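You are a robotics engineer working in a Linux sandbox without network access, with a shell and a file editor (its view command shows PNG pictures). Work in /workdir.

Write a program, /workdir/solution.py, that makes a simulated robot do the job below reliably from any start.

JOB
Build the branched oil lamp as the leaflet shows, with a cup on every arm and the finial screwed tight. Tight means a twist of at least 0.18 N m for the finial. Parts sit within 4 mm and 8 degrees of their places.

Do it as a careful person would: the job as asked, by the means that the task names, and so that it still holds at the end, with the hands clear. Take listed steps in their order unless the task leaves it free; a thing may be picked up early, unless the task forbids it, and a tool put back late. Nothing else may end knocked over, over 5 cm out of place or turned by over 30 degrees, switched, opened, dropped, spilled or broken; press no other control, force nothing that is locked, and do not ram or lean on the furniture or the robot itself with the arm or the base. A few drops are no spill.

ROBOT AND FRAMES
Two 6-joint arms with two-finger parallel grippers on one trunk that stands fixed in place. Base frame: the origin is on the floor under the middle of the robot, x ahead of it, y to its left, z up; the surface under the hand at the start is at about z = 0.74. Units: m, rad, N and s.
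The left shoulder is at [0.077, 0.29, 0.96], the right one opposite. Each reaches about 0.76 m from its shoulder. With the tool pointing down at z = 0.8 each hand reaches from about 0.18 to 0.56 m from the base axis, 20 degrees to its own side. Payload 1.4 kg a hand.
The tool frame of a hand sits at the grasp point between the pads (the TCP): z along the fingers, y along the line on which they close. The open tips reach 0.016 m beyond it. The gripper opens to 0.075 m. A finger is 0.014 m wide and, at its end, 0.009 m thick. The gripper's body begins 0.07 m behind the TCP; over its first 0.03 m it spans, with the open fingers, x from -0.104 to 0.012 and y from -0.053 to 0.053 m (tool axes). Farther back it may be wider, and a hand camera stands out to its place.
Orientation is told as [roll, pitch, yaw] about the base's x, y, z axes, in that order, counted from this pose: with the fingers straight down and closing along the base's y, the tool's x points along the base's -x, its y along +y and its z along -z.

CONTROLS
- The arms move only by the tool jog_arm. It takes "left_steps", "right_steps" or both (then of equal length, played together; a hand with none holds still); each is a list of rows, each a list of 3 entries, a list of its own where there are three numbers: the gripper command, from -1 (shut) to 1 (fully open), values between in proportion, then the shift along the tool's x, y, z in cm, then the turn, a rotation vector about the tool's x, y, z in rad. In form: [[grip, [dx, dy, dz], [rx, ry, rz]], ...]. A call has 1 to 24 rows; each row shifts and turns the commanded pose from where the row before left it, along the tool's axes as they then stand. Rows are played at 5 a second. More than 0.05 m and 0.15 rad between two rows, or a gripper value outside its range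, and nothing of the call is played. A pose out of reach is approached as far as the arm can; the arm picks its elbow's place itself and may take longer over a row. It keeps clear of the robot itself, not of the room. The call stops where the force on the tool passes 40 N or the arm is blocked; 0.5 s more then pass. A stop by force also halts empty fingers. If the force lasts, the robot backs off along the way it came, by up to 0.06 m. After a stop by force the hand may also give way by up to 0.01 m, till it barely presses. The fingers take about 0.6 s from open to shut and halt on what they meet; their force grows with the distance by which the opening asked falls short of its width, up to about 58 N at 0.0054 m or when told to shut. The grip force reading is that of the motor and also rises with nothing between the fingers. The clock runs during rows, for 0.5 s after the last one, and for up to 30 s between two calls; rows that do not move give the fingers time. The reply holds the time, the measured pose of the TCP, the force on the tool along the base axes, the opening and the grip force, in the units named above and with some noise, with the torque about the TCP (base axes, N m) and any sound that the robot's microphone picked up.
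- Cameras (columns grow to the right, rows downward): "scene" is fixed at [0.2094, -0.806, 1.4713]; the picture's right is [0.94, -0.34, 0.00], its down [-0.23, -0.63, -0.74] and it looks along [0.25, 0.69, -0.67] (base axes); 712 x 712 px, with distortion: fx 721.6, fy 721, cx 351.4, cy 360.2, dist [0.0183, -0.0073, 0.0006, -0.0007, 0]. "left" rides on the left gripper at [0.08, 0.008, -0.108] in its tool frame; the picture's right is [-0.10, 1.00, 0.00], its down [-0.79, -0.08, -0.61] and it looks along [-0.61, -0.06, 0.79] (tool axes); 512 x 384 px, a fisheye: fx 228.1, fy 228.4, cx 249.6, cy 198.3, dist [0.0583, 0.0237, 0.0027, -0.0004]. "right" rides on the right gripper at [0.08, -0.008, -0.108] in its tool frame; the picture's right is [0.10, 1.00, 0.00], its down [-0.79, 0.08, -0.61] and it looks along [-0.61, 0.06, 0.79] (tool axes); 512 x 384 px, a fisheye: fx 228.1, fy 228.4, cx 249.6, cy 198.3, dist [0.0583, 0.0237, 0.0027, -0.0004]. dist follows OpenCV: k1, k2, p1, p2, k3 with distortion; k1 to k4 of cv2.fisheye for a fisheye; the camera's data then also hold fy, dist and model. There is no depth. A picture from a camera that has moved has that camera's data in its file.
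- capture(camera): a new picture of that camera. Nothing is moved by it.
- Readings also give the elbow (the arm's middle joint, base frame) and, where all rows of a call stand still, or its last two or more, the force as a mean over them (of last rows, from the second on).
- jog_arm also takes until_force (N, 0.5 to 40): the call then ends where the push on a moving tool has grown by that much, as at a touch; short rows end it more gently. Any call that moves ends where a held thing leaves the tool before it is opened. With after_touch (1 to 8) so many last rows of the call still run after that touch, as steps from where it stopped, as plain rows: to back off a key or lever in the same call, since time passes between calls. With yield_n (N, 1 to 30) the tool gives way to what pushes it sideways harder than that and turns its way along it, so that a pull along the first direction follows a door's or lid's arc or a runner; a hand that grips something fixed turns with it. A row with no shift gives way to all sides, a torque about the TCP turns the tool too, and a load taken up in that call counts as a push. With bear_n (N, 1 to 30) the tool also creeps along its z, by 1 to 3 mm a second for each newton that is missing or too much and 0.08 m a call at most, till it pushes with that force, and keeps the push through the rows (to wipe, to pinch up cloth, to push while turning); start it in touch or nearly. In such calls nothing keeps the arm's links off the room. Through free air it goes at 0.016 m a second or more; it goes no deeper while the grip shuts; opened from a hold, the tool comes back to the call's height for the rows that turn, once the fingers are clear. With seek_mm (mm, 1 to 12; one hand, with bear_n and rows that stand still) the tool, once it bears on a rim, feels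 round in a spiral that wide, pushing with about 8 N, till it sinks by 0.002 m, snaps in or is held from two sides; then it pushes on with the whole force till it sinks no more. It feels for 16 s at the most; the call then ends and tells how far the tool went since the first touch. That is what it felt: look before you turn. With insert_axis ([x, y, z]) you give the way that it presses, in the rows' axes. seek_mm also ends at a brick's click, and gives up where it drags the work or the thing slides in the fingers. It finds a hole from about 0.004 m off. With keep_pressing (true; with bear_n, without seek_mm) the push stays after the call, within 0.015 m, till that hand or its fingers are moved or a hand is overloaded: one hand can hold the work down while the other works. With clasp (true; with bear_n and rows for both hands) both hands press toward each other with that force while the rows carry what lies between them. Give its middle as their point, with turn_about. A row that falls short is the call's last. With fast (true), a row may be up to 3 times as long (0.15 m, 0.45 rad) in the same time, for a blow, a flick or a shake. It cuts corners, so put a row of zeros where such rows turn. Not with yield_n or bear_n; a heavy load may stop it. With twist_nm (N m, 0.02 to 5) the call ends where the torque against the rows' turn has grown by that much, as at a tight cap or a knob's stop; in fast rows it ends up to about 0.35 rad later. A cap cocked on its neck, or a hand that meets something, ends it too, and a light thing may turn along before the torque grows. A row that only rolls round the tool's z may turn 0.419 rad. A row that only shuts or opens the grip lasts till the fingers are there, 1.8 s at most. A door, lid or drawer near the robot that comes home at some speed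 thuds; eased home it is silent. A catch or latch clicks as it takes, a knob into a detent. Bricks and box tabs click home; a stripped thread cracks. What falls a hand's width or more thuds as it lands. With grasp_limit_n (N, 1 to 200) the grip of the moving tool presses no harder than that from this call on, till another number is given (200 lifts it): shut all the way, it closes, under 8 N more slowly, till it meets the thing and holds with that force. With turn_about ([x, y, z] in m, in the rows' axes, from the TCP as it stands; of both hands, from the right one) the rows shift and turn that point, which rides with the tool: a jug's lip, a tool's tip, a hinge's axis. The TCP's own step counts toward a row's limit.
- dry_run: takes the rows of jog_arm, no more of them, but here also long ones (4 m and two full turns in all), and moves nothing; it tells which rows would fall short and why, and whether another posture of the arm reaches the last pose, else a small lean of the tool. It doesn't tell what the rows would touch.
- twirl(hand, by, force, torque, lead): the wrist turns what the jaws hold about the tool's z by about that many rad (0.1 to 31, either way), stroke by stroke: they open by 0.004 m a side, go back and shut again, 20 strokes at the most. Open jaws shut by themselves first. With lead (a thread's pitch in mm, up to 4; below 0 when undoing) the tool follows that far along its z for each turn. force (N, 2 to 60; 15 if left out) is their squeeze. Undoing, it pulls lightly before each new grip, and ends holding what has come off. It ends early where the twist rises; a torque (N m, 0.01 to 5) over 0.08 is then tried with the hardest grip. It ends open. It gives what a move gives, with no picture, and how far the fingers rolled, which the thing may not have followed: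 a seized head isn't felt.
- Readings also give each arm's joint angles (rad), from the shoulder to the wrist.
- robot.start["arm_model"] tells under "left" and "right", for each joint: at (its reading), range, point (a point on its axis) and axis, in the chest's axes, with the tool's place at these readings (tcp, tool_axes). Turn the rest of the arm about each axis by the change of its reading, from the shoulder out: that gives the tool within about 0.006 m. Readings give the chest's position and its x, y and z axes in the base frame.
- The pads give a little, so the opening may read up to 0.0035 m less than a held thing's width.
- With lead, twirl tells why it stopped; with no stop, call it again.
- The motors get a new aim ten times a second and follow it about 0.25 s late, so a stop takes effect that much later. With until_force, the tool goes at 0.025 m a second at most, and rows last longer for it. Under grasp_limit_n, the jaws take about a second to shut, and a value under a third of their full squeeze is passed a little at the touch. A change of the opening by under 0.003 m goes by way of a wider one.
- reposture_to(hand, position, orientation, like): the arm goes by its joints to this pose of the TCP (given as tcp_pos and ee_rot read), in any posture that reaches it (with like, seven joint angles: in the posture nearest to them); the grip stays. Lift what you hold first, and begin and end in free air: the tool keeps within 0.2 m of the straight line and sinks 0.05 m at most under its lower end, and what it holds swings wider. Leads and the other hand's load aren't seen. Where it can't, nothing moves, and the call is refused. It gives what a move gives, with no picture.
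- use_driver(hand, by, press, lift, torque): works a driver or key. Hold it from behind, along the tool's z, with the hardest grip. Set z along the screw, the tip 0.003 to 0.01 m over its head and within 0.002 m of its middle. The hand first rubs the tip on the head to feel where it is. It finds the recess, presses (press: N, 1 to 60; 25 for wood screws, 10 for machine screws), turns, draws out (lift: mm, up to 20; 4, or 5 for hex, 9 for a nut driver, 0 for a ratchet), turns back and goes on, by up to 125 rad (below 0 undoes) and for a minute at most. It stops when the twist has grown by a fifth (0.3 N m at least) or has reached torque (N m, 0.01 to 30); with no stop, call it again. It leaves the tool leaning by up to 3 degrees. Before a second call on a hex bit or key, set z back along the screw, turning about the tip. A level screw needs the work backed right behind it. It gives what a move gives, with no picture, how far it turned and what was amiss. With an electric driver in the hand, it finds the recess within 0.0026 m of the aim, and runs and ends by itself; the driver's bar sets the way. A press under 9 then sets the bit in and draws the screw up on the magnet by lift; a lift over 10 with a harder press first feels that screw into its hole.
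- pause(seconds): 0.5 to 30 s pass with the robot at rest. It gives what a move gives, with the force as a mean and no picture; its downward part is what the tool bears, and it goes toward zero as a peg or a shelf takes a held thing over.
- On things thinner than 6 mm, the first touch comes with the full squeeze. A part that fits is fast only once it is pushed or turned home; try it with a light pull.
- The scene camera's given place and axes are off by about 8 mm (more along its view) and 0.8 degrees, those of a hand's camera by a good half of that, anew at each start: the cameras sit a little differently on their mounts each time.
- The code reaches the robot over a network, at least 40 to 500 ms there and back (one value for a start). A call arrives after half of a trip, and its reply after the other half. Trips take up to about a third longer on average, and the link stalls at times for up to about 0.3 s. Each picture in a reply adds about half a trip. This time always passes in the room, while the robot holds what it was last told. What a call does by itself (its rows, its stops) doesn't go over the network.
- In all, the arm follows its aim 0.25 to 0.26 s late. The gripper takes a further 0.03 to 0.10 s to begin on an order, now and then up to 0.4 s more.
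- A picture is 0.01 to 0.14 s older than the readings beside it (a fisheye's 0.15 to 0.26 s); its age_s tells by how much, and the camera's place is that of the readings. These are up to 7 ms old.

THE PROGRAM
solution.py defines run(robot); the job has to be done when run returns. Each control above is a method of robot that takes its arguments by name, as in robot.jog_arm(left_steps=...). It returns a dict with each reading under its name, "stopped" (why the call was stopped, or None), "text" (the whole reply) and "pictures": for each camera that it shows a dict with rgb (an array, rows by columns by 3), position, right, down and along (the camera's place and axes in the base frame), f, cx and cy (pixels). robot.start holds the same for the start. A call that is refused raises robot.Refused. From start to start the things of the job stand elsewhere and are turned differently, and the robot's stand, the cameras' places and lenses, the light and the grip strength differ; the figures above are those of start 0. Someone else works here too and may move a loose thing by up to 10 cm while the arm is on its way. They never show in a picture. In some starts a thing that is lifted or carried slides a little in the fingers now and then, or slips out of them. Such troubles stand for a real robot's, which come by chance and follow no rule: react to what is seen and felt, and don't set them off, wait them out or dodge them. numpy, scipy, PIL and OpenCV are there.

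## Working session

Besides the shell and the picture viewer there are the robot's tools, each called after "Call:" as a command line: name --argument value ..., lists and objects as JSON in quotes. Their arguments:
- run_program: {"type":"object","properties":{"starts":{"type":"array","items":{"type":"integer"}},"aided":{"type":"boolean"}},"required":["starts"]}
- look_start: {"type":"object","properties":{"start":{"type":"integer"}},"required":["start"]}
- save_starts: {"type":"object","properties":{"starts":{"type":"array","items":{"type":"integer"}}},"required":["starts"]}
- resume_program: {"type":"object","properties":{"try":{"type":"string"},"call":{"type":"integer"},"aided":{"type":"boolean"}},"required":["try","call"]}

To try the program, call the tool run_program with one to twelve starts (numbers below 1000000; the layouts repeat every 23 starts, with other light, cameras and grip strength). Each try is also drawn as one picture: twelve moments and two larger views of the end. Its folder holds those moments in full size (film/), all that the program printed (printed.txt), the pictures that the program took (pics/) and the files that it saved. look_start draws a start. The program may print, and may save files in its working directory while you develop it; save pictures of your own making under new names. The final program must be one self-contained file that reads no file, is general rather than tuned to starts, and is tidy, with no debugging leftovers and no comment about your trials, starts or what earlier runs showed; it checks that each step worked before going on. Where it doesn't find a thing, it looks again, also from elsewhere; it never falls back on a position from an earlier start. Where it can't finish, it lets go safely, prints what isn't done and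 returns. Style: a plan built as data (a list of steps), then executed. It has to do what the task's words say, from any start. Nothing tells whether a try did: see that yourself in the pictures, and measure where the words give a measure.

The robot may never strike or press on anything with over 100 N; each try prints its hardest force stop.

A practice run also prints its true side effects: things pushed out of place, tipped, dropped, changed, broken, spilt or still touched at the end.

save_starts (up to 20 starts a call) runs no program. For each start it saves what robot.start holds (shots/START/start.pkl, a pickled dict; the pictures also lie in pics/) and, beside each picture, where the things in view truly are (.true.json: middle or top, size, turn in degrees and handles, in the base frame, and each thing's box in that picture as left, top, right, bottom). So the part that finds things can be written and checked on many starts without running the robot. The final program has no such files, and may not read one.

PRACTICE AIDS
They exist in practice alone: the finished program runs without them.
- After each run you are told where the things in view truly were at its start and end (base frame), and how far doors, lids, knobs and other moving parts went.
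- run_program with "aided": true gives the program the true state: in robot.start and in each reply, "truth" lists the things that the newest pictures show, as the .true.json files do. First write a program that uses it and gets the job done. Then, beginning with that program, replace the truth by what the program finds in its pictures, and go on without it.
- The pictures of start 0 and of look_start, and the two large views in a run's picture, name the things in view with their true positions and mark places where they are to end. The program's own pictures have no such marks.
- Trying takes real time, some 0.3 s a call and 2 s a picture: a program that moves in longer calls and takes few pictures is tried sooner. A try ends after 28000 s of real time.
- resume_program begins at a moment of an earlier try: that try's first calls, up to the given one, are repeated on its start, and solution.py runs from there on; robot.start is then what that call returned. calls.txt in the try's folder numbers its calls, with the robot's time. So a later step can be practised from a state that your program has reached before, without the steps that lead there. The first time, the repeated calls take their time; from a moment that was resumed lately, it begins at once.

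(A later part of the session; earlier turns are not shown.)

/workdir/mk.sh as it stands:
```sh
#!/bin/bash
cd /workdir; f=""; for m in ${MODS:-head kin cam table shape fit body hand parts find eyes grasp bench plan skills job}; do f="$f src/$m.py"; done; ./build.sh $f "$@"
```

```bash
cd /workdir; cat src/plan.py src/grasp.py src/eyes.py
```

```text
# ---------------------------------------------------------------- where the parts belong

ROD_TOP = 0.218
HEIGHTS = {'dish': 0.024, 'short baluster': 0.046, 'cross hub': 0.076, 'tall baluster': 0.094,
           'straight hub': 0.154, 'bowl': 0.172, 'finial': 0.2086}
HUBS = {'long arm': ('cross hub', 4), 'short arm': ('straight hub', 2)}
REACH = {'long arm': 0.085, 'short arm': 0.0486}


def turns(n):
    return pose(spin(2, np.arange(n) * 2 * np.pi / n))


def lead(kind):
    """How far above its seat a part first meets its host."""
    return ROD_TOP - HEIGHTS[kind] if kind in HEIGHTS else 0.0157 if kind in HUBS else 0.0075


def hover(kind):
    """How far above its host a part is brought through free air."""
    return 0.009 if kind == 'finial' else 0.025


def free_seats(bench, kind):
    """The hosts that have room for a part, and the poses that it may take on them."""
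    lamp = bench.lamp.family
    if kind in HEIGHTS:
        return [(lamp[1], shift(z=HEIGHTS[kind]) @ turn) for turn in turns(4 if 'hub' in kind else 72)]
    if kind in HUBS:
        hub = next(thing for thing in lamp if thing.kind == HUBS[kind][0])
        seats = turns(HUBS[kind][1]) @ shift(x=SOCKET / 1000, z=0.018)
        return [(hub, seat) for seat in seats if all(gap(seat, arm.at)[0] > 0.012 for arm in hub.guests)]
    return [(arm, shift(x=REACH[arm.kind], z=0.0245) @ turn) for arm in lamp if arm.kind in HUBS and not arm.guests
            for turn in turns(72)]


# ---------------------------------------------------------------- choosing grasps

SLACK = 0.007                       # how much wider than a part the fingers open to let it go
STANDOFF = 0.06                     # how far before a grasp the careful moves begin


class Stop:
    """Tool poses, one for each candidate of a plan, where a hand has to stand clear of obstacles.

    Obstacles without a table are given in a part's axes, and only the gripper counts against them."""
    LEAST, ENOUGH = 0.002, 0.008

    def __init__(self, hand, tools, width, obstacles):
        self.hand, self.tools, self.width, self.obstacles = hand, tools, np.minimum(width, Hand.OPEN), obstacles

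    def strain(self, index, grace):
        """How awkward the poses are for the arm; infinite where it can't stand."""
        if not self.obstacles.table:
            return 0.0
        tools = self.tools[index]
        q, room = self.hand.rough_joints(tools)
        room = room + 20 * grace
        lowest = (tools[:, 2, :3] @ CORNERS.T).min(1) + tools[:, 2, 3] - np.abs(tools[:, 2, 1]) * self.width[index] / 2
        return np.where((room > 0.08) & (lowest > TABLE), 0.03 / np.maximum(room - 0.04, 0.04)
                        + 0.1 * np.abs(q[:, 4] - np.pi / 2), np.inf)

    def room(self, index):
        hand, tools, width = self.hand, self.tools[index], self.width[index]
        solids = hand.solids(hand.joints(tools)[0], width) if self.obstacles.table else gripper(hand.side, tools, width)
        return self.obstacles.room(solids, self.ENOUGH, -0.001)


def sift(cost, stops, wanted=10, patience=4000, grace=0.0):
    """The candidates that pass all stops, with that much grace, the best first, and their costs."""
    index = np.nonzero(np.isfinite(cost))[0]
    cost = cost[index]
    for stop in stops:
        cost = cost + stop.strain(index, grace) / np.sqrt(len(stops))
        index, cost = index[np.isfinite(cost)], cost[np.isfinite(cost)]
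    room, tried = np.zeros(len(index)), np.arange(min(patience, len(index)))
    ranks = np.argsort(cost)[tried + ((tried / patience) ** 2 * (len(index) - len(tried))).astype(int)]
    for batch in np.split(ranks, [50, 150, 300, 600, 1000, 1500, 2200, 3000]):
        room[batch] = Stop.ENOUGH
        for stop in stops:
            batch = batch[room[batch] > Stop.LEAST]
            if len(batch):
                room[batch] = np.minimum(room[batch], stop.room(index[batch]) + grace)
        if (room > Stop.LEAST).sum() >= 3 * wanted or (room > 0.005).sum() >= wanted:
            break
    cost = cost + 0.0025 / np.maximum(room, 1e-6)
    passed = np.nonzero(room > Stop.LEAST)[0]
    passed = passed[np.argsort(cost[passed])]
    return index[passed], cost[passed]


class Snug(Stop):
    """The fingers on a part, or drawn back from it: they may come as close as they like, but must not touch."""

    def __init__(self, hand, thing, grasps, back=0.0):
        skin = apply(inv(thing.place), skin_of([member.solid for member in thing.family]))
        super().__init__(hand, drawn_back(grasps.tools, back), grasps.width + (SLACK - 0.002 if back else 0.002),
                         Obstacles((skin, 0), table=False))

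    def room(self, index):
        solids = gripper(self.hand.side, self.tools[index], self.width[index])
        return np.where(self.obstacles.room(solids, 0.001, -0.0005) > -0.0005, self.ENOUGH, -1.0)


def taking(bench, hand, thing, grasps, grace=0.0):
    """The stops of a hand that takes a part from where it is; with grace, it may come that much closer to things."""
    tools, obstacles = thing.place @ grasps.start, bench.obstacles().wider(-grace)
    return [Stop(hand, drawn_back(tools, back), grasps.opening, obstacles) for back in (0, STANDOFF, 0.025)] + [
        Snug(hand, thing, grasps), Stop(hand, moved(tools, 0.04 * EZ), grasps.width, bench.obstacles(thing.family))]


class Mount:
    """How parts get mounted: with which grasps, on which seats, and let go how far above them.

    Once a part is on the rod, the hand may pivot about its pads, so that the rod passes the gripper's body."""
    PIVOT_HEIGHT = 0.16

    def __init__(self, hand, kind, grasps, hosts, seats, drop, pivot):
        self.hand, self.kind, self.grasps, self.hosts, self.seats = hand, kind, grasps, hosts, seats
        self.drop, self.pivot, self.cost = drop, pivot, grasps.cost + 25 * drop + 0.4 * (pivot != 0) + 0.3 * np.abs(pivot)

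    def __getitem__(self, k):
        return Mount(self.hand, self.kind, self.grasps[k], *(np.asarray(a)[k] for a in (self.hosts, self.seats, self.drop, self.pivot)))

    @classmethod
    def drawn(cls, bench, hand, kind, grasps):
        hosts, seats = map(np.array, zip(*free_seats(bench, kind)))
        rng, n, low = bench.rng, len(grasps), HEIGHTS.get(kind, 1) < 0.1
        which = rng.integers(0, len(seats), n)
        drop = low * np.maximum(rng.uniform(-0.03, 0.04, n), 0)
        lean = np.arctan2(-grasps.tools[:, 2, 0], -grasps.tools[:, 2, 2])
        pivot = low * (rng.random(n) < 0.7) * (lean - rng.uniform(0.98, 1.25, n))
        return cls(hand, kind, grasps, hosts[which], seats[which], drop, pivot)

    @property
    def turning(self):
        """The height over its seat at which the hand pivots about the part."""
        return np.maximum(self.PIVOT_HEIGHT - HEIGHTS.get(self.kind, 1) - self.grasps.pinch[..., 2], self.drop)

    def aim(self, height, turn=np.eye(4)):
        """The tool's pose with the held part at a height over its seat."""
        return moved(self.hosts.place @ self.seats, height * EZ) @ turn @ self.hand.grasp

    @property
    def height(self):
        """How far the held part is above its seat."""
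        return (self.hand.tool - self.aim(0))[2, 3]

    @property
    def mouth(self):
        """Where the part first meets its host."""
        return (self.hosts.place @ self.seats)[:3, 3] + lead(self.kind) * (self.kind not in HUBS) * EZ

    def path(self):
        """Points all over the arm, wherever it goes while it mounts the part."""
        tools = [stop.tools[0] for stop in self[None].stops(self.hand.load, None) if type(stop) is Stop]
        return skin_of([solid for q in self.hand.joints(np.array(tools))[0] for solid in self.hand.solids(q)])

    def stops(self, thing, obstacles):
        places = {host: host.place for host in set(self.hosts)}
        seats, hand, grasps = np.reshape([places[host] for host in self.hosts], (-1, 4, 4)) @ self.seats, self.hand, self.grasps
        after, turning = grasps.pivoted(self.pivot), self.turning

        def stop(grasps, height, back=0.0, slack=0.0):
            tools = drawn_back(moved(seats, np.multiply.outer(height, EZ)) @ grasps.tools, back)
            return Stop(hand, tools, grasps.width + slack, obstacles)

        stops = [stop(after, self.drop, slack=SLACK), stop(grasps, lead(self.kind) + hover(self.kind))]
        if self.kind != 'finial':
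            stops += [stop(grasps, turning), stop(after, turning), stop(after, (turning + self.drop) / 2),
                      stop(after, self.drop, 0.02, SLACK), stop(after, self.drop, 0.045, SLACK)]
        return stops + [Snug(hand, thing, after, back) for back in (0, 0.012, 0.024)]


def plan_mounts(bench, hand, thing, grasps, stops=(), wanted=10):
    """Ways to mount a part with some of these grasps, which also pass some more stops; the best first."""
    mounts = Mount.drawn(bench, hand, thing.kind, grasps)
    stops = mounts.stops(thing, bench.obstacles([thing])) + list(stops)
    index, mounts.cost = sift(mounts.cost, stops, wanted, grace=0.0025 * (thing.host is hand))
    return [(cost, mounts[k]) for k, cost in zip(index, mounts.cost)]


def plan_direct(bench, hand, thing):
    """Ways for one hand to mount a part, after picking it up if it has not yet."""
    if thing.host is hand:
        return plan_mounts(bench, hand, thing, hand.hold.as_held(hand).repeated(4000)) if hand.hold.firm else []
    grasps = Grasps.drawn(thing.kind, bench.rng, True, thing.place)
    return plan_mounts(bench, hand, thing, grasps, taking(bench, hand, thing, grasps))


class Laden(Stop):
    """A stop at which the part in the hand has to be clear of the obstacles too."""

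    def __init__(self, hand, thing, places, grasps, obstacles):
        super().__init__(hand, places @ grasps.tools, grasps.width, obstacles)
        self.places, self.shape = places, thing.shape

    def room(self, index):
        cargo = self.obstacles.room([(self.shape, self.places[index])], self.ENOUGH + 0.004, self.LEAST)
        return np.minimum(super().room(index), cargo - 0.004)


def any_grasps(bench, hand, thing, grace=0.0):
    """Grasps by which a part can be lifted, or the one by which it is held; and the stops on the way to them."""
    if thing.host is hand:
        return hand.hold.as_held(hand).repeated(1), []
    grasps = Grasps.drawn(thing.kind, bench.rng, False, thing.place, 80000)
    return grasps, taking(bench, hand, thing, grasps, grace)


def plan_pass(bench, giver, thing):
    """A way to pass a part to the other hand, which can then mount it: the two grasps and the part's place in the air."""
    gives, stops = any_grasps(bench, giver, thing)
    if stops and not len(sift(gives.cost, stops, 1, 1500)[0]):
        return None
    mounts = plan_mounts(bench, giver.other, thing, Grasps.drawn(thing.kind, bench.rng, True), wanted=5)
    for take in [way.grasps for _, way in mounts[:1] + mounts[1::4][:2 if stops else 8]]:
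        bulk = [solid for back in (0, 0.015, 0.03, STANDOFF) for width in (take.width, take.opening)
                for solid in gripper(giver.other.side, drawn_back(take.tools, back), width)]
        near = Obstacles((skin_of(bulk), 0.002 if stops else 0.0), table=False)
        apart = [Stop(giver, drawn_back(gives.tools, back), gives.width + SLACK, near) for back in (0, 0.015, 0.04)]
        for k in sift(gives.cost, apart[:1] + stops + apart[1:], 4, 1500)[0][:9:3]:
            place = meeting(bench, giver, thing, gives[k], take)
            if place is not None:
                return gives[k], take, place
    return None


def meeting(bench, giver, thing, give, take, n=100000):
    """The best place at which both hands can hold a part at once, if there is one."""
    rng, taker, obstacles = bench.rng, giver.other, bench.obstacles([thing]).wider(0.012)
    R, middles = Rotation.random(n, rng).as_matrix(), rng.uniform((0.26, -0.12, 0.07), (0.54, 0.3, 0.3), (n, 3))
    places = pose(R, middles + TABLE * EZ - R @ thing.shape.middle)
    places = places[taker.rough_joints(places @ take.tools)[1] > 0.12]
    places = places[giver.rough_joints(places @ give.tools)[1] > 0.12]
    stops = [Stop(hand, drawn_back(places @ grasp.tools, back), np.full(len(places), grasp.opening), obstacles)
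             for hand, grasp, back in ((taker, take, 0), (giver, give, 0.05), (taker, take, STANDOFF))]
    stops.append(Laden(giver, thing, places, give.repeated(len(places)), obstacles))
    for place in places[sift(3 * places[:, 2, 3], stops, 8, 600)[0]]:
        q = {hand: hand.joints(place @ grasp.tools)[0] for hand, grasp in ((giver, give), (taker, take))}
        limbs = {hand: Obstacles((skin_of(hand.solids(q[hand])), 0), table=False) for hand in q}
        if all(limbs[hand.other].room(hand.solids(q[hand][None])[-len(LIMBS):])[0] > 0.02 for hand in q):
            return place
    return None


# ---------------------------------------------------------------- making room

def workplace(bench):
    """Where the lamp is best built: the right hand reaches all its seats there, and the left hand the cups'."""
    shape, at = bench.clutter.top
    spots = np.c_[np.arange(0.36, 0.5, 0.002), np.full(70, -0.11), np.full(70, TABLE)]
    rims = spots[:, None] + 0.074 * spin(2, np.arange(12) * np.pi / 6)[:, :, 0] - 0.02 * EZ
    return spots[(shape.depth(apply(inv(at), rims)) < 0).all(1).argmax()]


def lamp_zones(bench):
    """The room that the lamp needs, round the workplace and on its way there: lines on the table, and their radii."""
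    return [(workplace(bench), workplace(bench), 0.115), (bench.lamp.at[:3, 3], workplace(bench), 0.088)]


def approach_zone(thing):
    """The room that the nearer hand needs to get at a part."""
    toward = min((shoulder(side) - thing.middle for side in SIDES), key=np.linalg.norm)
    return thing.middle, thing.middle + 0.3 * toward, 0.075


def leeway(zones, points):
    """How far the points lie outside these zones."""
    distances = []
    for start, end, radius in zones:
        way, offsets = (end - start)[:2], (points - start)[..., :2]
        along = np.clip(offsets @ way / (way @ way + 1e-9), 0, 1)
        distances.append(np.linalg.norm(offsets - along[..., None] * way, axis=-1) - radius)
    return np.min(distances, 0)


def free_spots(bench, thing, zones, count):
    """Spots on the table, outside the zones, that have room for a part and are handy for its hand; and their costs.

    Arms reach the right hand by way of the left one; cups may wait on either side till the lamp has arms."""
    rng, (top, at), radius = bench.rng, bench.clutter.top, thing.shape.radius
    waits = thing.kind == 'cup' and not bench.mounted('long arm')
    sides = SIDES[:1] if thing.kind in HUBS else SIDES if waits else SIDES[1:]
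    spots = rng.uniform((0.2, -0.62, TABLE), (0.62, 0.62, TABLE), (20000, 3))
    others = np.vstack([skin_of(bench.solids([thing])), bench.clutter.points])
    free = cKDTree(others[:, :2]).query(spots[:, :2])[0] - radius
    edge = (top.skin[:, :2].max(0) - np.abs(apply(inv(at), spots)[:, :2])).min(1) - radius
    aside = leeway(zones, spots) - radius
    far = np.min([np.abs(np.linalg.norm((spots - shoulder(side))[:, :2], axis=1) - 0.34) for side in sides], 0)
    cost = 12 * np.maximum(far - 0.06, 0) + 25 * np.maximum(0.05 - free, 0) + 15 * np.maximum(0.06 - aside, 0)
    cost += np.linalg.norm(spots - thing.middle, axis=1) + 20 * np.maximum(0.04 - edge, 0)
    cost += 100 * ((free < 0.008) | (edge < 0.005) | (aside < 0.01))
    chosen = np.argsort(cost)[(max((cost < 100).sum(), 50) * rng.random(count) ** 3).astype(int)]
    return spots[chosen], cost[chosen]


def resting_places(bench, thing, zones, grasps):
    """Free places on the table for a part in these grasps: their poses, leans and costs.

    An arm is laid on its side, or leant over so far that it lies down by itself; the other parts stand.
    At need, a part that is in hand is set down just as it hangs in the fingers."""
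    rng, shape, count = bench.rng, thing.shape, len(grasps)
    (spots, cost), yaws = free_spots(bench, thing, zones, count), spin(2, rng.uniform(-np.pi, np.pi, count))
    R, leans = yaws.copy(), np.zeros(count)
    if thing.kind in HUBS:
        side, leans = rng.integers(0, 2, count), np.maximum(rng.uniform(-0.8, 0.9, count), 0)
        R = R @ np.array([swing(down, -EZ) for down in shape.rests[:2]])[side]
        R = R @ spin(0, np.sign(shape.rests[side, 1]) * leans)
    anyhow = (rng.random(count) < 0.1) & bool(thing.host)
    R[anyhow] = (yaws @ DOWN @ inv(grasps.tools)[:, :3, :3])[anyhow]
    p, lift = spots - R @ shape.middle, anyhow * rng.uniform(0, 0.02, count)
    p[:, 2] = TABLE + lift - (R[:, 2] @ shape.skin[ConvexHull(shape.skin).vertices].T).min(1)
    return pose(R, p), leans * ~anyhow, cost + np.where(anyhow, 5 + 100 * lift, leans)


def plan_stagings(bench, hand, thing, zones, grace=0.0):
    """Ways for a hand to put a part somewhere handier: cost, grasp, place, and how far it leans there."""
    (grasps, stops), obstacles = any_grasps(bench, hand, thing, grace), bench.obstacles([thing])
    index, cost = sift(grasps.cost, stops, 30) if stops else ([0], np.zeros(1))
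    if not len(index):
        return []
    which = bench.rng.integers(0, len(index), 30000)
    grasps = grasps[index][which]
    places, leans, extra = resting_places(bench, thing, zones, grasps)
    stops = [Stop(hand, drawn_back(moved(places, 0.002 * EZ) @ grasps.tools, back), grasps.width + SLACK, obstacles)
             for back in (0, 0.045)] + [Laden(hand, thing, moved(places, 0.03 * EZ), grasps, obstacles)]
    return [(c, grasps[k], places[k], leans[k]) for k, c in zip(*sift(cost[which] + extra, stops, 5))]


def plan_slides(bench, hand):
    """Ways for a hand to slide the lamp to the workplace by its rod: cost, grasp and the place where it ends."""
    foot, obstacles = bench.lamp, bench.obstacles(bench.lamp.family)
    grasps = Grasps.drawn('foot', bench.rng, True, foot.at)
    turn = bench.rng.uniform(-0.7, 0.7, len(grasps))
    ends = pose(spin(2, turn) @ foot.at[:3, :3], workplace(bench))
    askew = wrap(4 * (np.arctan2(ends[:, 1, 0], ends[:, 0, 0]) - 0.45)) / 4
    halfway = pose(spin(2, turn / 2) @ foot.at[:3, :3], (foot.at[:3, 3] + workplace(bench)) / 2)
    stops = taking(bench, hand, foot, grasps) + [
        Stop(hand, drawn_back(places @ grasps.tools, back), grasps.width + SLACK, obstacles.wider(0.006))
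        for places, back in ((ends, 0), (ends, 0.045), (halfway, 0))]
    cost = grasps.cost + 25 * grasps.pinch[:, 2] + 0.5 * np.abs(turn) + 3 * askew ** 2
    return [(c, grasps[k], ends[k]) for k, c in zip(*sift(cost, stops, 5))]


# ---------------------------------------------------------------- ways to hold the parts

def pinch(centre, axis, width, about=None, firm=True):
    """A line (mm) along which the fingers can close on a part, and an axis about which that line may be turned.

    A firm pinch holds the part well enough to mount it."""
    return np.array(centre) / 1000, unit(axis), width / 1000, about, firm


def arm_pinches(reach):
    pinches, bends = [pinch((0, 0, z), EY, 11.2) for z in (9, 10, 11, 12)], np.insert(arm_bends(reach), 1, 0, 1)
    for a, b in zip(bends[:3], bends[1:]):
        for s in (0.35, 0.5, 0.65):
            pinches.append(pinch(a + s * (b - a), EY, 6.9, unit(b - a), False))
    ends = [((reach - 2, 0, 17.8), EZ, 28.3), ((0, 0, -0.3), EZ, 30.8), ((0, 0, -11), EX, 7), ((reach, 0, 25), EX, 18.8),
            ((reach / 2 - 1, 0, 12), EX, reach + 9)]
    return pinches + [pinch(*end, firm=False) for end in ends if end[2] < 65] * 2


PINCHES = {
    'foot': [pinch((0, 0, z), axis, 8) for z in (50, 65, 80, 110, 165, 185) for axis in (EX, EY)],
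    'dish': [pinch((0, 0, 16), EY, 24, EZ)],
    'short baluster': [pinch((0, 0, 15), EY, 35.8, EZ), pinch((0, 0, 15), EZ, 30, firm=False)],
    'tall baluster': [pinch((0, 0, 30), EY, 26.8, EZ), pinch((0, 0, 58), EY, 24.8, EZ), pinch((0, 0, 30), EZ, 60, firm=False)],
    'cross hub': [pinch((0, 0, 10), axis, 58.2) for axis in (EX, EY)] * 2
    + [pinch(21 * side, EZ, 18, firm=False) for side in (EX, EY, -EX, -EY)],
    'straight hub': [pinch((0, 0, 10), EY, 22.2), pinch((0, 0, 10), EX, 58.2)] * 2
    + [pinch((x, 0, 9), EY, 22.2, firm=False) for x in (-19, 19)],
    'long arm': arm_pinches(85),
    'short arm': arm_pinches(48.6),
    'cup': [pinch((0, 0, 24), EY, 40.6, EZ)] * 3 + [pinch((0, 0, 1), EY, 19, EZ, False)],
    'bowl': [pinch((0, 0, 33), EY, 53, EZ)] * 3 + [pinch((0, 0, 2), EY, 24.6, EZ, False)],
    'finial': [pinch((0, 0, 7), EY, 27.4, EZ)] * 3 + [pinch((0, 0, 24.2), EY, 22.2, EZ, False)],
}


class Grasps:
    """A stack of tool poses on a part, in the part's axes.

    Each has the part's width there, how wide the fingers come, how far beyond the TCP they pinch, a cost, whether it is
    firm, and the pose in which the fingers come: a lying arm may be met askew, for they turn it as they close."""

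    def __init__(self, tools, width, opening, depth, cost, firm, start=None):
        self.tools, self.width, self.opening, self.depth, self.cost, self.firm = tools, width, opening, depth, cost, firm
        self.start = tools if start is None else start

    def __len__(self):
        return len(self.width)

    def __getitem__(self, index):
        return Grasps(*(np.asarray(column)[index] for column in vars(self).values()))

    def repeated(self, count):
        return self[None][np.zeros(count, int)]

    @property
    def pinch(self):
        """The point of the part between the pads."""
        return self.tools[..., :3, 3] + self.tools[..., :3, 2] * np.asarray(self.depth)[..., None]

    def pivoted(self, angle):
        """The grasps after the tool has turned about the line along which the fingers close."""
        R = self.tools[..., :3, :3] @ spin(1, angle)
        tools = pose(R, self.pinch - R[..., 2] * np.asarray(self.depth)[..., None])
        return Grasps(tools, self.width, self.opening, self.depth, self.cost, self.firm)

    @classmethod
    def drawn(cls, kind, rng, firm, place=None, count=40000):
        """Grasps at random on the firm pinches of a part, or on all; given its place, such as clear the table."""
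        pinches, columns = [p for p in PINCHES[kind] if p[4] or not firm], []
        n, up = count // len(pinches), EZ if place is None else place[2, :3]
        for centre, axis, width, about, _ in pinches:
            y = np.outer(rng.choice((-1, 1), 5 * n), axis)
            if about is not None:
                y = Rotation.from_rotvec(np.outer(rng.uniform(0, 2 * np.pi, 5 * n), about)).apply(y)
            y = y[np.argsort(np.abs(y @ up) + 0.05 * rng.random(5 * n))[:n]]
            z = unit(np.cross(y, rng.normal(size=(n, 3)) + 1.2 * np.cross(y, up)))
            if kind == 'finial' and firm:
                z = np.tile(-EZ, (n, 1))
            x, depth, spare = np.cross(y, z), rng.uniform(-0.004, 0.012, n), rng.choice((0.006, 0.01, 0.016), n)
            aside = np.clip(rng.normal(0.003 * (x @ up), 0.002), -0.004, 0.004) * (not firm)
            skew = rng.uniform(-0.75, 0.75, n) * rng.integers(0, 2, n) * ('arm' in kind and about is not None)
            opening = np.minimum(width + spare + 0.025 * np.abs(skew), Hand.OPEN)
            if place is not None:
                above = apply(place, centre)[2] - TABLE + aside * (x @ up) - 0.007 * np.abs(x @ up)
                above -= (opening / 2 + 0.009) * np.abs(y @ up) + rng.uniform(0.0007, 0.003, n)
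                depth = np.maximum(depth, 0.016 - above / np.maximum(-z @ up, 1e-3))
            cost = 5000 * (depth - 0.002) ** 2 + 20000 * aside ** 2 + 0.003 / spare + 2 * np.abs(skew)
            cost += 0.6 * firm * np.arccos(np.clip(-z[:, 2], -1, 1)) ** 2
            tools = pose(np.stack([x, y, z], -1), aside[:, None] * x - depth[:, None] * z)
            start = pose(Rotation.from_rotvec(np.outer(skew, up)).as_matrix(), centre) @ tools
            columns.append((moved(tools, centre), np.full(n, width), opening, depth, cost, np.full(n, firm), start))
        grasps = cls(*map(np.concatenate, zip(*columns)))
        return grasps[grasps.depth < 0.0135]

    def as_held(self, hand):
        """This grasp, as it has turned out in the hand."""
        return Grasps(hand.grasp, self.width, self.opening, apply(inv(hand.grasp), self.pinch)[2], 0.0, self.firm)


def drawn_back(tool, distance):
    return tool @ shift(z=-distance)


# ---------------------------------------------------------------- looking

SURVEY = np.radians([[52, -3, 99, 60, 109, 72], [-3, 8, 101, 50, 109, 82], [-20, 10, 95, 56, 103, 105],
                     [28, 9, 88, 57, 85, -11], [24, 7, 92, 51, 69, -79], [10, -9, 112, 37, 60, -103],
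                     [-18, 1, 110, 47, 61, -103], [-26, 10, 115, 36, 101, -106], [-53, -3, 116, 64, 73, -59],
                     [-46, 7, 112, 37, 67, -87], [-28, -5, 112, 53, 59, -44], [-36, 8, 119, 29, 71, -28]])
PARKED = np.radians([-50, -10, 100, 65, 90, 0])


class Eyes:
    """Takes pictures with the hands' cameras and tells where they were taken from."""

    def __init__(self, robot, hands):
        self.robot, self.hands, self.map = robot, hands, None

    def capture(self, hand):
        picture = self.robot.capture(camera=hand.side)['pictures'][hand.side]
        view = View(picture, hand.lens, hand.place, hand.side)
        view.q, hand.view = hand.q, view
        own = hand.solids(seen=True)
        covered = np.zeros(view.hidden.shape, np.uint8)
        for shape, at in own[:2] + own[4:] + hand.other.solids(seen=True):
            X = apply(inv(view.at) @ at, shape.skin)
            X = X[X[:, 2] > 0.15 * np.linalg.norm(X, axis=1)]
            if len(X) > 2:
                cv2.fillConvexPoly(covered, cv2.convexHull(view.lens.project(X).round().astype(np.int32)), 1)
        view.hidden = cv2.dilate(covered, np.ones((7, 7), np.uint8)) > 0
        return view

    def chart(self, views):
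        """Makes the table's map from first pictures, and learns from them how the arms truly stand."""
        placed = [max(views[:4], key=lambda v: v.table().sum())]
        self.map = TableMap(placed)
        for lap in range(4):
            before = len(placed)
            for view in views + views:
                if view not in placed and self.map.locate(view, wide=True):
                    self.map.add(view)
                    placed.append(view)
            if len(placed) < 4 or (lap > 1 and len(placed) == before):
                break
            self.map.adjust(placed)
            for hand in self.hands:
                hand.linkage.sightings = [v for v in placed if v.side == hand.side]
            calibrate([hand.linkage for hand in self.hands if hand.linkage.sightings])
            placed = [v for hand in self.hands for v in hand.linkage.believable()]
            self.map = TableMap(placed)
            for hand in self.hands:
                for view in views:
                    if view.side == hand.side and view not in placed:
                        view.at = hand.linkage.tool(view.q) @ hand.linkage.mount
        if any(len(hand.linkage.sightings) < 5 for hand in self.hands):
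            raise Trouble('the pictures of the table do not fit together')
        for view in placed:
            view.information = spread(0.4, 0.08)
        for hand in self.hands:
            hand.linkage.sightings = []
        return placed

    def look(self, hand):
        """A new picture; where the table tells its place, the hand's place is corrected too."""
        view = self.glance(hand)
        if self.map.locate(view):
            hand.trust(view)
        return view

    def glance(self, hand):
        """A new picture from where the joints' readings put the camera."""
        view = self.capture(hand)
        view.information = spread(2, 0.4)
        return view

    def viewpoint(self, hand, target, obstacles, blockers, distance, liking, radius=0.03):
        """Joint angles from which the hand's camera sees the target freely, from a direction that is liked."""
        rng, n = hand.rng, 20000
        q = rng.uniform(Q_LOW + 0.15, Q_HIGH - 0.15, (n, 6))
        q[:, :3], q[:, 3] = (0, 0, 1.5), rng.uniform(-1.0, 2.1, n)
        heading = np.arctan2(*(target - shoulder(hand.side))[1::-1])
        q[:, 0] = -SIGN[hand.side] * heading + rng.uniform(-0.7, 0.7, n)
        cameras, span = forward(hand.side, q) @ hand.linkage.mount, distance * (1 + 1.1 * rng.random(n) ** 1.5)
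        rim, pixels = np.minimum(radius / span * 228, 70), rng.uniform((-230, -190), (230, 20), (n, 2))
        framed = (np.linalg.norm(pixels, axis=1) < 255 - rim) & (np.abs(pixels[:, 1] + 85) < 105 - rim)
        framed &= (pixels[:, 1] < -35 - rim) | (np.abs(pixels[:, 0]) > 85 + rim)
        toward = -np.einsum('nij,nj->ni', cameras[:, :3, :3], hand.lens.rays(pixels + (253, 195)))
        cameras[:, :3, 3] = target + span[:, None] * toward
        q, reach = hand.linkage.joints(cameras @ inv(hand.linkage.mount))
        cost = np.log(span / distance) - liking(toward) + 0.5 * np.linalg.norm((q - hand.q) * hand.LEVER, axis=1)
        order = np.nonzero(framed & (reach > 0.12) & (cameras[:, 2, 3] > TABLE + 0.035))[0]
        probes = target + np.vstack([np.zeros(3), 0.25 * radius * np.eye(3), -0.25 * radius * np.eye(3)[:2]])
        for batch in np.array_split(order[np.argsort(cost[order])], 1 + len(order) // 100):
            for k in batch[hand.room(obstacles, q[batch], 0.015, 0.014) > 0.014]:
                if not any(shape.hides(apply(inv(at), probes), apply(inv(at), cameras[k, :3, 3])).any() for shape, at in blockers):
                    yield q[k]
```

```bash
cd /workdir; cat exp/dbg.py exp/e10.py lg.sh ov.py; ./mk.sh exp/dbg.py exp/e10.py; wc -l solution.py; nproc; free -g
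```

```text
import pickle, time, io, os, sys, traceback, builtins
np.set_printoptions(precision=2,suppress=True,linewidth=170)
U=np.array([1000]*3+[57.3]*3)
class Counting:
    def __init__(s,robot,n=0): s._r,s.n,s.start,s.Refused,s.last=robot,n,robot.start,robot.Refused,robot.start; s.wait=0; s.t=0
    def __getattr__(s,name):
        f=getattr(s._r,name)
        def call(**k):
            t=time.time(); s.n+=1; s.last=f(**k); s.wait+=time.time()-t; s.t=s.last.get('t',s.t)
            if s.last.get('truth'): s.truth=s.last['truth']
            if s.last.get('stopped'): log('   STOP',name,s.last['stopped'][:70])
            return s.last
        return call
R=None; LOGF=open('log.txt','w'); T0=time.time()
def log(*a): builtins.print('%d|%.0f'%(R.n,R.t),*a,file=LOGF,flush=True)
def statics():
    d={('shape',k):v for k,v in SHAPES.items()}; d['robot',]=R
    d.update({('class',k):v for k,v in globals().items() if isinstance(v,type) and v.__module__==Thing.__module__})
    return d
def checkpoint(name,obj):
    ids={id(v):k for k,v in statics().items()}
    class P(pickle.Pickler):
        def persistent_id(s,o): return ids.get(id(o))
    for h in obj[0].hands:
        h.reply=None
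        if h.view:
            for k in ('clear','shades','brass','evidence'): h.view.__dict__.pop(k,None)
        h.lens._grid=None
    import gzip
    with gzip.open(f'ck_{name}.pkl','wb',1) as f: P(f).dump((R.n,obj))
    log('checkpoint',name,'real %.0f wait %.0f cpu %.0f'%(time.time()-T0,R.wait,time.process_time()))
def restore(path):
    d=statics()
    class Un(pickle.Unpickler):
        def persistent_load(s,k): return d[k]
    import gzip
    R.n,obj=Un(gzip.open(path,'rb')).load()
    for h in obj[0].hands:
        pass
    return obj
def overlay(s,px=256,half=None):
    T=s.relative(); c=apply(T,s.shape.middle); half=half or min(max(s.shape.radius*1.2,0.03),0.07)
    if s.shape is SHAPES['rod']: c,half=apply(T,np.array([0,0,0.19])),0.04
    if s.focus is not None: c,half=apply(T,s.focus),0.035
    z=unit(c); y=unit(EY-z*(z@EY)); x=np.cross(y,z)
    u,w=np.meshgrid(*[np.linspace(-half,half,px)]*2)
    im=cv2.remap(s.view.rgb,s.view.lens.project(c+u[...,None]*x+w[...,None]*y).astype(np.float32),None,cv2.INTER_CUBIC)
    if s.count:
        d=apply(T,s.shape.edges[s.index,0]); d=d*(np.linalg.norm(c)/(d@z))[:,None]
        for a,b in ((np.c_[d@x,d@y]+half)*(px-1)/2/half).round().astype(int):
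            if 0<=a<px and 0<=b<px: im[b,a]=(0,255,0)
    return im
def snap(seen,tag=''):
    ims=[overlay(s) for S in seen.values() for s in S if s.count]
    if ims:
        im=np.hstack(ims[:6]).copy(); cv2.putText(im,f'{R.n} {tag}',(3,14),0,0.45,(0,255,255),1); os.makedirs('ov',exist_ok=True); cv2.imwrite(f'ov/{R.n:04d}{tag}.jpg',im[...,::-1])
_refit=Bench.refit
def refit(self,things,views,*a,**k):
    before={t:t.place for t in things}; seen=_refit(self,things,views,*a,**k)
    log('  fit',' | '.join('%s %s l=%.2f s=%s'%(t.kind,(np.r_[t.middle-apply(before[t],t.shape.middle),rotvec(t.place[:3,:3]@before[t][:3,:3].T)]*U).round(1),likeness(S),','.join('%.2f/%d'%(s.support,s.count) for s in S)) for t,S in seen.items()),'loc',[int(v.marks is not None) for v in views])
    snap(seen); return seen
Bench.refit=refit
def tool_pose(pitch=0,yaw=0,p=(0,0,0),roll=0):
    return pose(spin(2,np.radians(yaw))@spin(1,-np.radians(pitch))@spin(0,np.radians(roll))@DOWN,p)
def truth(name): return [(t['centre'],t['yaw'],t['tilt']) for t in getattr(R,'truth',[]) if name in t['name']]
def said(r): return [l for l in r['text'].split('\n') if not l.startswith(('left_','right_','chest','truth','t:'))]
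MOVES=[]
_play=Hand.play
def play(self,aims,rest=0,**o):
    q0,c0=self.q,inverse(self.side,self.command)[0]; r=_play(self,aims,rest,**o)
    MOVES.append(dict(n=R.n,side=self.side,c0=c0,q0=q0,c=inverse(self.side,self.command)[0],q=self.q,rows=len(aims),rest=rest,o=o,stop=r,load=self.load and self.load.kind,F=self.force))
    if 'bear_n' in o: log('   bear',said(self.reply))
    return r
Hand.play=play
_settle=Hand.settle; _glide=Hand.glide; SET=[]
def settle(self,tool,*a,**k):
    SET[:]=[0]
    try: _settle(self,tool,*a,**k)
    finally: log('   settle',*SET[1:]); SET[:]=[]
def glide(self,tool,*a,**k):
    r=_glide(self,tool,*a,**k); e=((self.tool[:3,3]-tool[:3,3])*1e3).round(1)
    if SET: SET.append(e)
    else: log('   glide',e,'F',self.force.round(0),'w %.1f'%(self.width*1e3))
    return r
Hand.settle,Hand.glide=settle,glide
VIEWS=[]; _look=Eyes.glance
def look(self,hand):
    v=_look(self,hand); model=hand.linkage.tool(hand.q)@hand.linkage.mount
    v.n=R.n; VIEWS.append(dict(n=R.n,side=hand.side,q=hand.q,load=hand.load and hand.load.kind,model=model,at=v.at,info=v.information,loc=v.marks is not None and len(v.marks[0])))
    os.makedirs('views',exist_ok=True); cv2.imwrite(f'views/{R.n:04d}.png',np.dstack([v.rgb[...,::-1],255-v.hidden.astype(np.uint8)]))
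    return v
Eyes.glance=look
GAUGE=[]
def gauge(bench):
    A,B=[],[]
    for t in R.start['truth'] if 'truth' in R.start else []:
        c=np.array(t['centre']); near=[x for x in bench.things if x.standing and x.kind.split()[-1] in t['name'] and np.linalg.norm(x.middle[:2]-c[:2])<0.035]
        if near: A.append(c[:2]); B.append(near[0].middle[:2])
    if len(A)>3: GAUGE[:]=[cv2.estimateAffinePartial2D(np.array(A),np.array(B),method=cv2.LMEDS)[0]]
def true_off(thing):
    c=[np.r_[GAUGE[0]@np.r_[t['centre'][:2],1],t['centre'][2]] for t in getattr(R,'truth',[]) if GAUGE and thing.kind.split()[-1] in t['name']]
    return min([((thing.middle-p)*1e3).round(1) for p in c],key=lambda d:np.linalg.norm(d[:2]),default=None)
def run(robot):
    global R
    R=Counting(robot)
    try: main(R)
    except Exception: log(traceback.format_exc()); builtins.print('EXC',traceback.format_exc()[-300:])
    pickle.dump(MOVES,open('moves.pkl','wb')); pickle.dump(VIEWS,open('views.pkl','wb'))
    log('end real %.0f wait %.0f cpu %.0f'%(time.time()-T0,R.wait,time.process_time()))
def print(*a): log('PRINT',*a); builtins.print(R.n,*a)
def traced(name):
    f=globals()[name]
    def g(*a,**k):
        t=time.process_time()
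        d=[x.side if isinstance(x,Hand) else '%s%s'%(x.kind,(x.middle*1e3).round()) if isinstance(x,Thing) else '%s %s pivot %.2f drop %.3f tilt %.0f'%(x.hand.side,x.kind,x.pivot,x.drop,np.degrees(np.arccos(-x.aim(0)[2,2] if x.hand.load else 1))) if isinstance(x,Mount) else 'grasp pinch %s z %s d %.1f'%((x.pinch*1e3).round(),x.tools[:3,2],x.depth*1e3) if isinstance(x,Grasps) else '' for x in a]
        if not name.startswith('plan'): log(' >',name,*[x for x in d if x])
        r=f(*a,**k)
        if name.startswith('plan'): log(' ',name,*[x for x in d if x],'cpu %.1f'%(time.process_time()-t),len(r) if isinstance(r,list) else r is not None)
        return r
    globals()[name]=g
for name in 'pick put_down slide hand_over seat plan_direct plan_pass plan_stagings plan_slides'.split(): traced(name)
_search=Bench.search
def search(self,views,low,high):
    old=list(self.things); _search(self,views,low,high)
    log(' search',len(views),'found',[(t.kind,(t.middle*1e3).round().tolist(),round(float(t.likeness),2)) for t in self.things if t not in old][:3],'missing',{k:v for k,v in self.missing().items() if v})
Bench.search=search
def logged(bench,name,step):
    def g(*a):
        n=R.n; log('==',name)
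        try: step(*a)
        except Trouble:
            if R.n>n and len(CK)<4: CK.append(1); checkpoint(str(R.n),(bench,))
            raise
        if R.n>n:
            log('   done real %.0f cpu %.0f'%(time.time()-T0,time.process_time()))
            if not CK and step is find_parts: CK.append(1); gauge(bench); checkpoint('boot',(bench,))
            if bench.lamp: log('   true off',[(t.kind,true_off(t)) for t in bench.lamp.family if t.kind=='foot' or t.kind in name])
    return g
CK=[]; SETBACKS=2
def main(robot):
    bench=Bench(robot)
    undone=carry_out(bench,[(n,logged(bench,n,s),a) for n,s,a in PLAN])
    print('undone',undone[:1],len(undone))
_missing=Bench.find_missing; SWEEPS=[0]
def find_missing(self):
    if any(self.missing().values()): SWEEPS[0]+=1
    if SWEEPS[0]>2: raise RuntimeError('too many sweeps')
    _missing(self)
Bench.find_missing=find_missing
#!/bin/bash
# lg.sh RUN from to [grep -v pattern]
awk -F'|' -v a=$2 -v b=$3 '$1+0>=a && $1+0<=b' /workdir/runs/$1*/log.txt | grep -v "== \|checkpoint\|done real" | grep -v "${4:-zzzz}" | cut -c1-${W:-210}
import sys,glob,cv2,numpy as np
d=sys.argv[1]; d=glob.glob(f'runs/{d}*')[0]
fs=[f for p in sys.argv[2:] for f in sorted(glob.glob(f'{d}/ov/{p}.jpg'))]
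ims=[cv2.imread(f) for f in fs]; W=1536; rows=[];cur=[]
for im in ims:
    if sum(i.shape[1] for i in cur)+im.shape[1]>W: rows.append(cur);cur=[]
    cur.append(im)
rows.append(cur); w=max(sum(i.shape[1] for i in r) for r in rows)
cv2.imwrite('v/m.png',np.vstack([np.pad(np.hstack(r),((0,0),(0,w-sum(i.shape[1] for i in r)),(0,0))) for r in rows]))
2867 solution.py
2
               total        used        free      shared  buff/cache   available
Mem:               3           0           3           0           0           3
Swap:              0           0           0
```

Call:
run_program --starts '[26,24,25,27]' --aided true

```text
start 26: the program ran to its end; ended at 506 s after 186 calls; force stops 0; side effects: none; picture: runs/022_start26/film.png
truly, at the start (base frame, m): lamp foot middle [0.395, -0.114, 0.849], turned 152.0 degrees; drip dish middle [0.586, -0.287, 0.751], turned 76.0 degrees; short baluster middle [0.583, -0.167, 0.755], turned 65.0 degrees; cross hub middle [0.485, -0.563, 0.749], turned 38.0 degrees; long lamp arm middle [0.349, 0.231, 0.747], turned 101.0 degrees; oil cup middle [0.536, -0.017, 0.754], turned -11.0 degrees; long lamp arm middle [0.418, 0.295, 0.769], turned 96.0 degrees; oil cup middle [0.383, 0.072, 0.754], turned 163.0 degrees; long lamp arm middle [0.628, 0.147, 0.747], turned 64.0 degrees; oil cup middle [0.655, -0.086, 0.754], turned 14.0 degrees; long lamp arm middle [0.659, 0.008, 0.748], turned 55.0 degrees; oil cup middle [0.473, 0.062, 0.754], turned -150.0 degrees; tall baluster middle [0.347, -0.424, 0.77], turned -124.0 degrees; straight hub middle [0.617, -0.458, 0.749], turned 96.0 degrees; short lamp arm middle [0.353, 0.414, 0.747], turned -115.0 degrees; oil cup middle [0.654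, 0.329, 0.754], turned 111.0 degrees
truly, at the end (base frame, m): lamp foot middle [0.418, -0.157, 0.849], turned 168.0 degrees; drip dish middle [0.586, -0.287, 0.751], turned 76.0 degrees; short baluster middle [0.583, -0.167, 0.755], turned 65.0 degrees; cross hub middle [0.485, -0.563, 0.749], turned 38.0 degrees; long lamp arm middle [0.349, 0.231, 0.747], turned 101.0 degrees; oil cup middle [0.536, -0.017, 0.754], turned -11.0 degrees; long lamp arm middle [0.418, 0.295, 0.769], turned 96.0 degrees; oil cup middle [0.383, 0.072, 0.754], turned 163.0 degrees; long lamp arm middle [0.628, 0.147, 0.747], turned 64.0 degrees; oil cup middle [0.655, -0.086, 0.754], turned 14.0 degrees; long lamp arm middle [0.659, 0.008, 0.748], turned 55.0 degrees; oil cup middle [0.473, 0.062, 0.754], turned -150.0 degrees; tall baluster middle [0.347, -0.424, 0.77], turned -124.0 degrees; straight hub middle [0.617, -0.458, 0.749], turned 96.0 degrees; oil cup middle [0.654, 0.329, 0.754], turned 111.0 degrees; short lamp arm middle [0.522, 0.221, 0.747], turned -152.0 degrees
127 place the foot: the foot has not come to its place
184 place the foot: the foot has not come to its place
186 undone ['place the foot'] 21

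start 24: the program ran to its end; ended at 2349 s after 937 calls; force stops 0; side effects: none; picture: runs/022_start24/film.png
truly, at the start (base frame, m): lamp foot middle [0.44, -0.14, 0.849], turned -90.0 degrees; drip dish middle [0.627, -0.325, 0.751], turned -115.0 degrees; short baluster middle [0.643, -0.158, 0.755], turned 70.0 degrees; cross hub middle [0.3, -0.182, 0.749], turned 168.0 degrees; long lamp arm middle [0.321, 0.376, 0.747], turned -8.0 degrees; oil cup middle [0.315, -0.029, 0.754], turned 34.0 degrees; long lamp arm middle [0.445, 0.028, 0.747], turned 88.0 degrees; oil cup middle [0.368, 0.054, 0.754], turned -140.0 degrees; long lamp arm middle [0.626, 0.013, 0.748], turned 88.0 degrees; oil cup middle [0.489, -0.296, 0.754], turned -36.0 degrees; long lamp arm middle [0.413, 0.226, 0.769], turned 88.0 degrees; oil cup middle [0.574, -0.15, 0.754], turned -69.0 degrees; tall baluster middle [0.361, -0.415, 0.77], turned 123.0 degrees; straight hub middle [0.335, -0.362, 0.749], turned -179.0 degrees; short lamp arm middle [0.453, 0.206, 0.77], turned 88.0 degrees; oil cup middle [0.53, 0.009, 0.754], turned 58.0 degrees
truly, at the end (base frame, m): lamp foot middle [0.369, -0.11, 0.849], turned -66.0 degrees; drip dish middle [0.368, -0.111, 0.775], turned -116.0 degrees; short baluster middle [0.369, -0.11, 0.801], turned 95.0 degrees; cross hub middle [0.369, -0.11, 0.825], turned -62.0 degrees; long lamp arm middle [0.399, -0.168, 0.841], turned -62.0 degrees; oil cup middle [0.442, -0.381, 0.754], turned -13.0 degrees; long lamp arm middle [0.427, -0.08, 0.841], turned 28.0 degrees; oil cup middle [0.319, -0.015, 0.87], turned -137.0 degrees; long lamp arm middle [0.338, -0.052, 0.841], turned 118.0 degrees; oil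 cup middle [0.464, -0.06, 0.87], turned -5.0 degrees; long lamp arm middle [0.31, -0.141, 0.841], turned -152.0 degrees; oil cup middle [0.419, -0.205, 0.87], turned -84.0 degrees; tall baluster middle [0.369, -0.11, 0.864], turned 119.0 degrees; straight hub middle [0.369, -0.111, 0.903], turned -65.0 degrees; short lamp arm middle [0.349, -0.068, 0.92], turned 115.0 degrees; short lamp arm middle [0.427, 0.378, 0.747], turned -69.0 degrees
933 mount short arm 2 of 2: no short arm can be taken
933 mount short arm 2 of 2: no short arm can be taken
937 undone ['mount short arm 2 of 2'] 6

start 25: the program ran to its end; ended at 1491 s after 564 calls; force stops 0; side effects: none; picture: runs/022_start25/film.png
truly, at the start (base frame, m): lamp foot middle [0.362, -0.101, 0.849], turned -87.0 degrees; drip dish middle [0.554, -0.332, 0.751], turned 58.0 degrees; short baluster middle [0.314, -0.243, 0.755], turned 55.0 degrees; cross hub middle [0.318, -0.412, 0.749], turned 168.0 degrees; long lamp arm middle [0.283, 0.074, 0.747], turned -122.0 degrees; oil cup middle [0.445, 0.053, 0.754], turned 115.0 degrees; long lamp arm middle [0.203, 0.229, 0.74], turned -9.0 degrees; oil cup middle [0.593, 0.335, 0.754], turned 13.0 degrees; long lamp arm middle [0.304, 0.419, 0.748], turned -3.0 degrees; oil cup middle [0.503, -0.182, 0.754], turned 4.0 degrees; long lamp arm middle [0.583, 0.21, 0.747], turned -170.0 degrees; oil cup middle [0.275, 0.142, 0.754], turned -179.0 degrees; tall baluster middle [0.586, -0.115, 0.77], turned 108.0 degrees; straight hub middle [0.285, -0.543, 0.749], turned 158.0 degrees; short lamp arm middle [0.601, 0.061, 0.747], turned -122.0 degrees; oil cup middle [0.439, 0.138, 0.754], turned -168.0 degrees
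truly, at the end (base frame, m): lamp foot middle [0.36, -0.101, 0.849], turned -77.0 degrees; drip dish middle [0.36, -0.101, 0.775], turned 120.0 degrees; short baluster middle [0.361, -0.101, 0.801], turned 64.0 degrees; cross hub middle [0.36, -0.101, 0.825], turned -164.0 degrees; long lamp arm middle [0.342, -0.038, 0.841], turned 107.0 degrees; oil cup middle [0.445, 0.053, 0.754], turned 115.0 degrees; long lamp arm middle [0.203, 0.229, 0.74], turned -9.0 degrees; oil cup middle [0.593, 0.335, 0.754], turned 13.0 degrees; long lamp arm middle [0.424, -0.082, 0.84], turned 16.0 degrees; oil cup middle [0.503, -0.182, 0.754], turned 4.0 degrees; long lamp arm middle [0.598, 0.229, 0.747], turned -141.0 degrees; oil cup middle [0.275, 0.142, 0.754], turned -179.0 degrees; tall baluster middle [0.586, -0.115, 0.77], turned 108.0 degrees; straight hub middle [0.285, -0.543, 0.749], turned 158.0 degrees; short lamp arm middle [0.601, 0.061, 0.747], turned -122.0 degrees; oil cup middle [0.439, 0.138, 0.754], turned -168.0 degrees
248 place the foot: the foot has not come to its place
556 mount long arm 3 of 4: the fingers did not close on the long arm as they should
560 mount long arm 3 of 4: the long arm is not where it was
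564 undone ['mount long arm 3 of 4'] 15

start 27: the program ran to its end; ended at 1136 s after 429 calls; force stops 0; side effects: none; picture: runs/022_start27/film.png
truly, at the start (base frame, m): lamp foot middle [0.527, 0.03, 0.849], turned -106.0 degrees; drip dish middle [0.703, -0.151, 0.751], turned 105.0 degrees; short baluster middle [0.362, -0.207, 0.755], turned 133.0 degrees; cross hub middle [0.734, -0.363, 0.749], turned -1.0 degrees; long lamp arm middle [0.374, 0.408, 0.769], turned 91.0 degrees; oil cup middle [0.543, 0.159, 0.754], turned 173.0 degrees; long lamp arm middle [0.414, 0.409, 0.769], turned 91.0 degrees; oil cup middle [0.63, 0.196, 0.754], turned -112.0 degrees; long lamp arm middle [0.454, 0.409, 0.769], turned 91.0 degrees; oil cup middle [0.337, 0.143, 0.754], turned 97.0 degrees; long lamp arm middle [0.592, 0.285, 0.747], turned 10.0 degrees; oil cup middle [0.487, 0.239, 0.754], turned -6.0 degrees; tall baluster middle [0.457, -0.15, 0.77], turned -58.0 degrees; straight hub middle [0.373, -0.063, 0.749], turned 19.0 degrees; short lamp arm middle [0.412, 0.24, 0.747], turned 6.0 degrees; oil cup middle [0.364, 0.055, 0.754], turned -108.0 degrees
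truly, at the end (base frame, m): lamp foot middle [0.359, -0.1, 0.849], turned -51.0 degrees; drip dish middle [0.359, -0.101, 0.775], turned 104.0 degrees; short baluster middle [0.36, -0.1, 0.801], turned 129.0 degrees; cross hub middle [0.358, -0.101, 0.825], turned 39.0 degrees; long lamp arm middle [0.385, 0.566, 0.747], turned -113.0 degrees; oil cup middle [0.543, 0.159, 0.754], turned 173.0 degrees; long lamp arm middle [0.414, 0.409, 0.769], turned 91.0 degrees; oil cup middle [0.63, 0.196, 0.754], turned -112.0 degrees; long lamp arm middle [0.454, 0.409, 0.769], turned 91.0 degrees; oil cup middle [0.337, 0.143, 0.754], turned 97.0 degrees; long lamp arm middle [0.4, -0.152, 0.839], turned -51.0 degrees; oil cup middle [0.487, 0.239, 0.754], turned -6.0 degrees; tall baluster middle [0.438, -0.421, 0.77], turned -99.0 degrees; straight hub middle [0.389, -0.318, 0.749], turned -27.0 degrees; short lamp arm middle [0.412, 0.24, 0.747], turned 6.0 degrees; oil cup middle [0.364, 0.055, 0.754], turned -108.0 degrees
187 mount dish 1 of 1: the right hand was held up
388 mount long arm 2 of 4: the long arm is not where it was
427 mount long arm 2 of 4: the long arm is not where it was
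429 undone ['mount long arm 2 of 4'] 16
```

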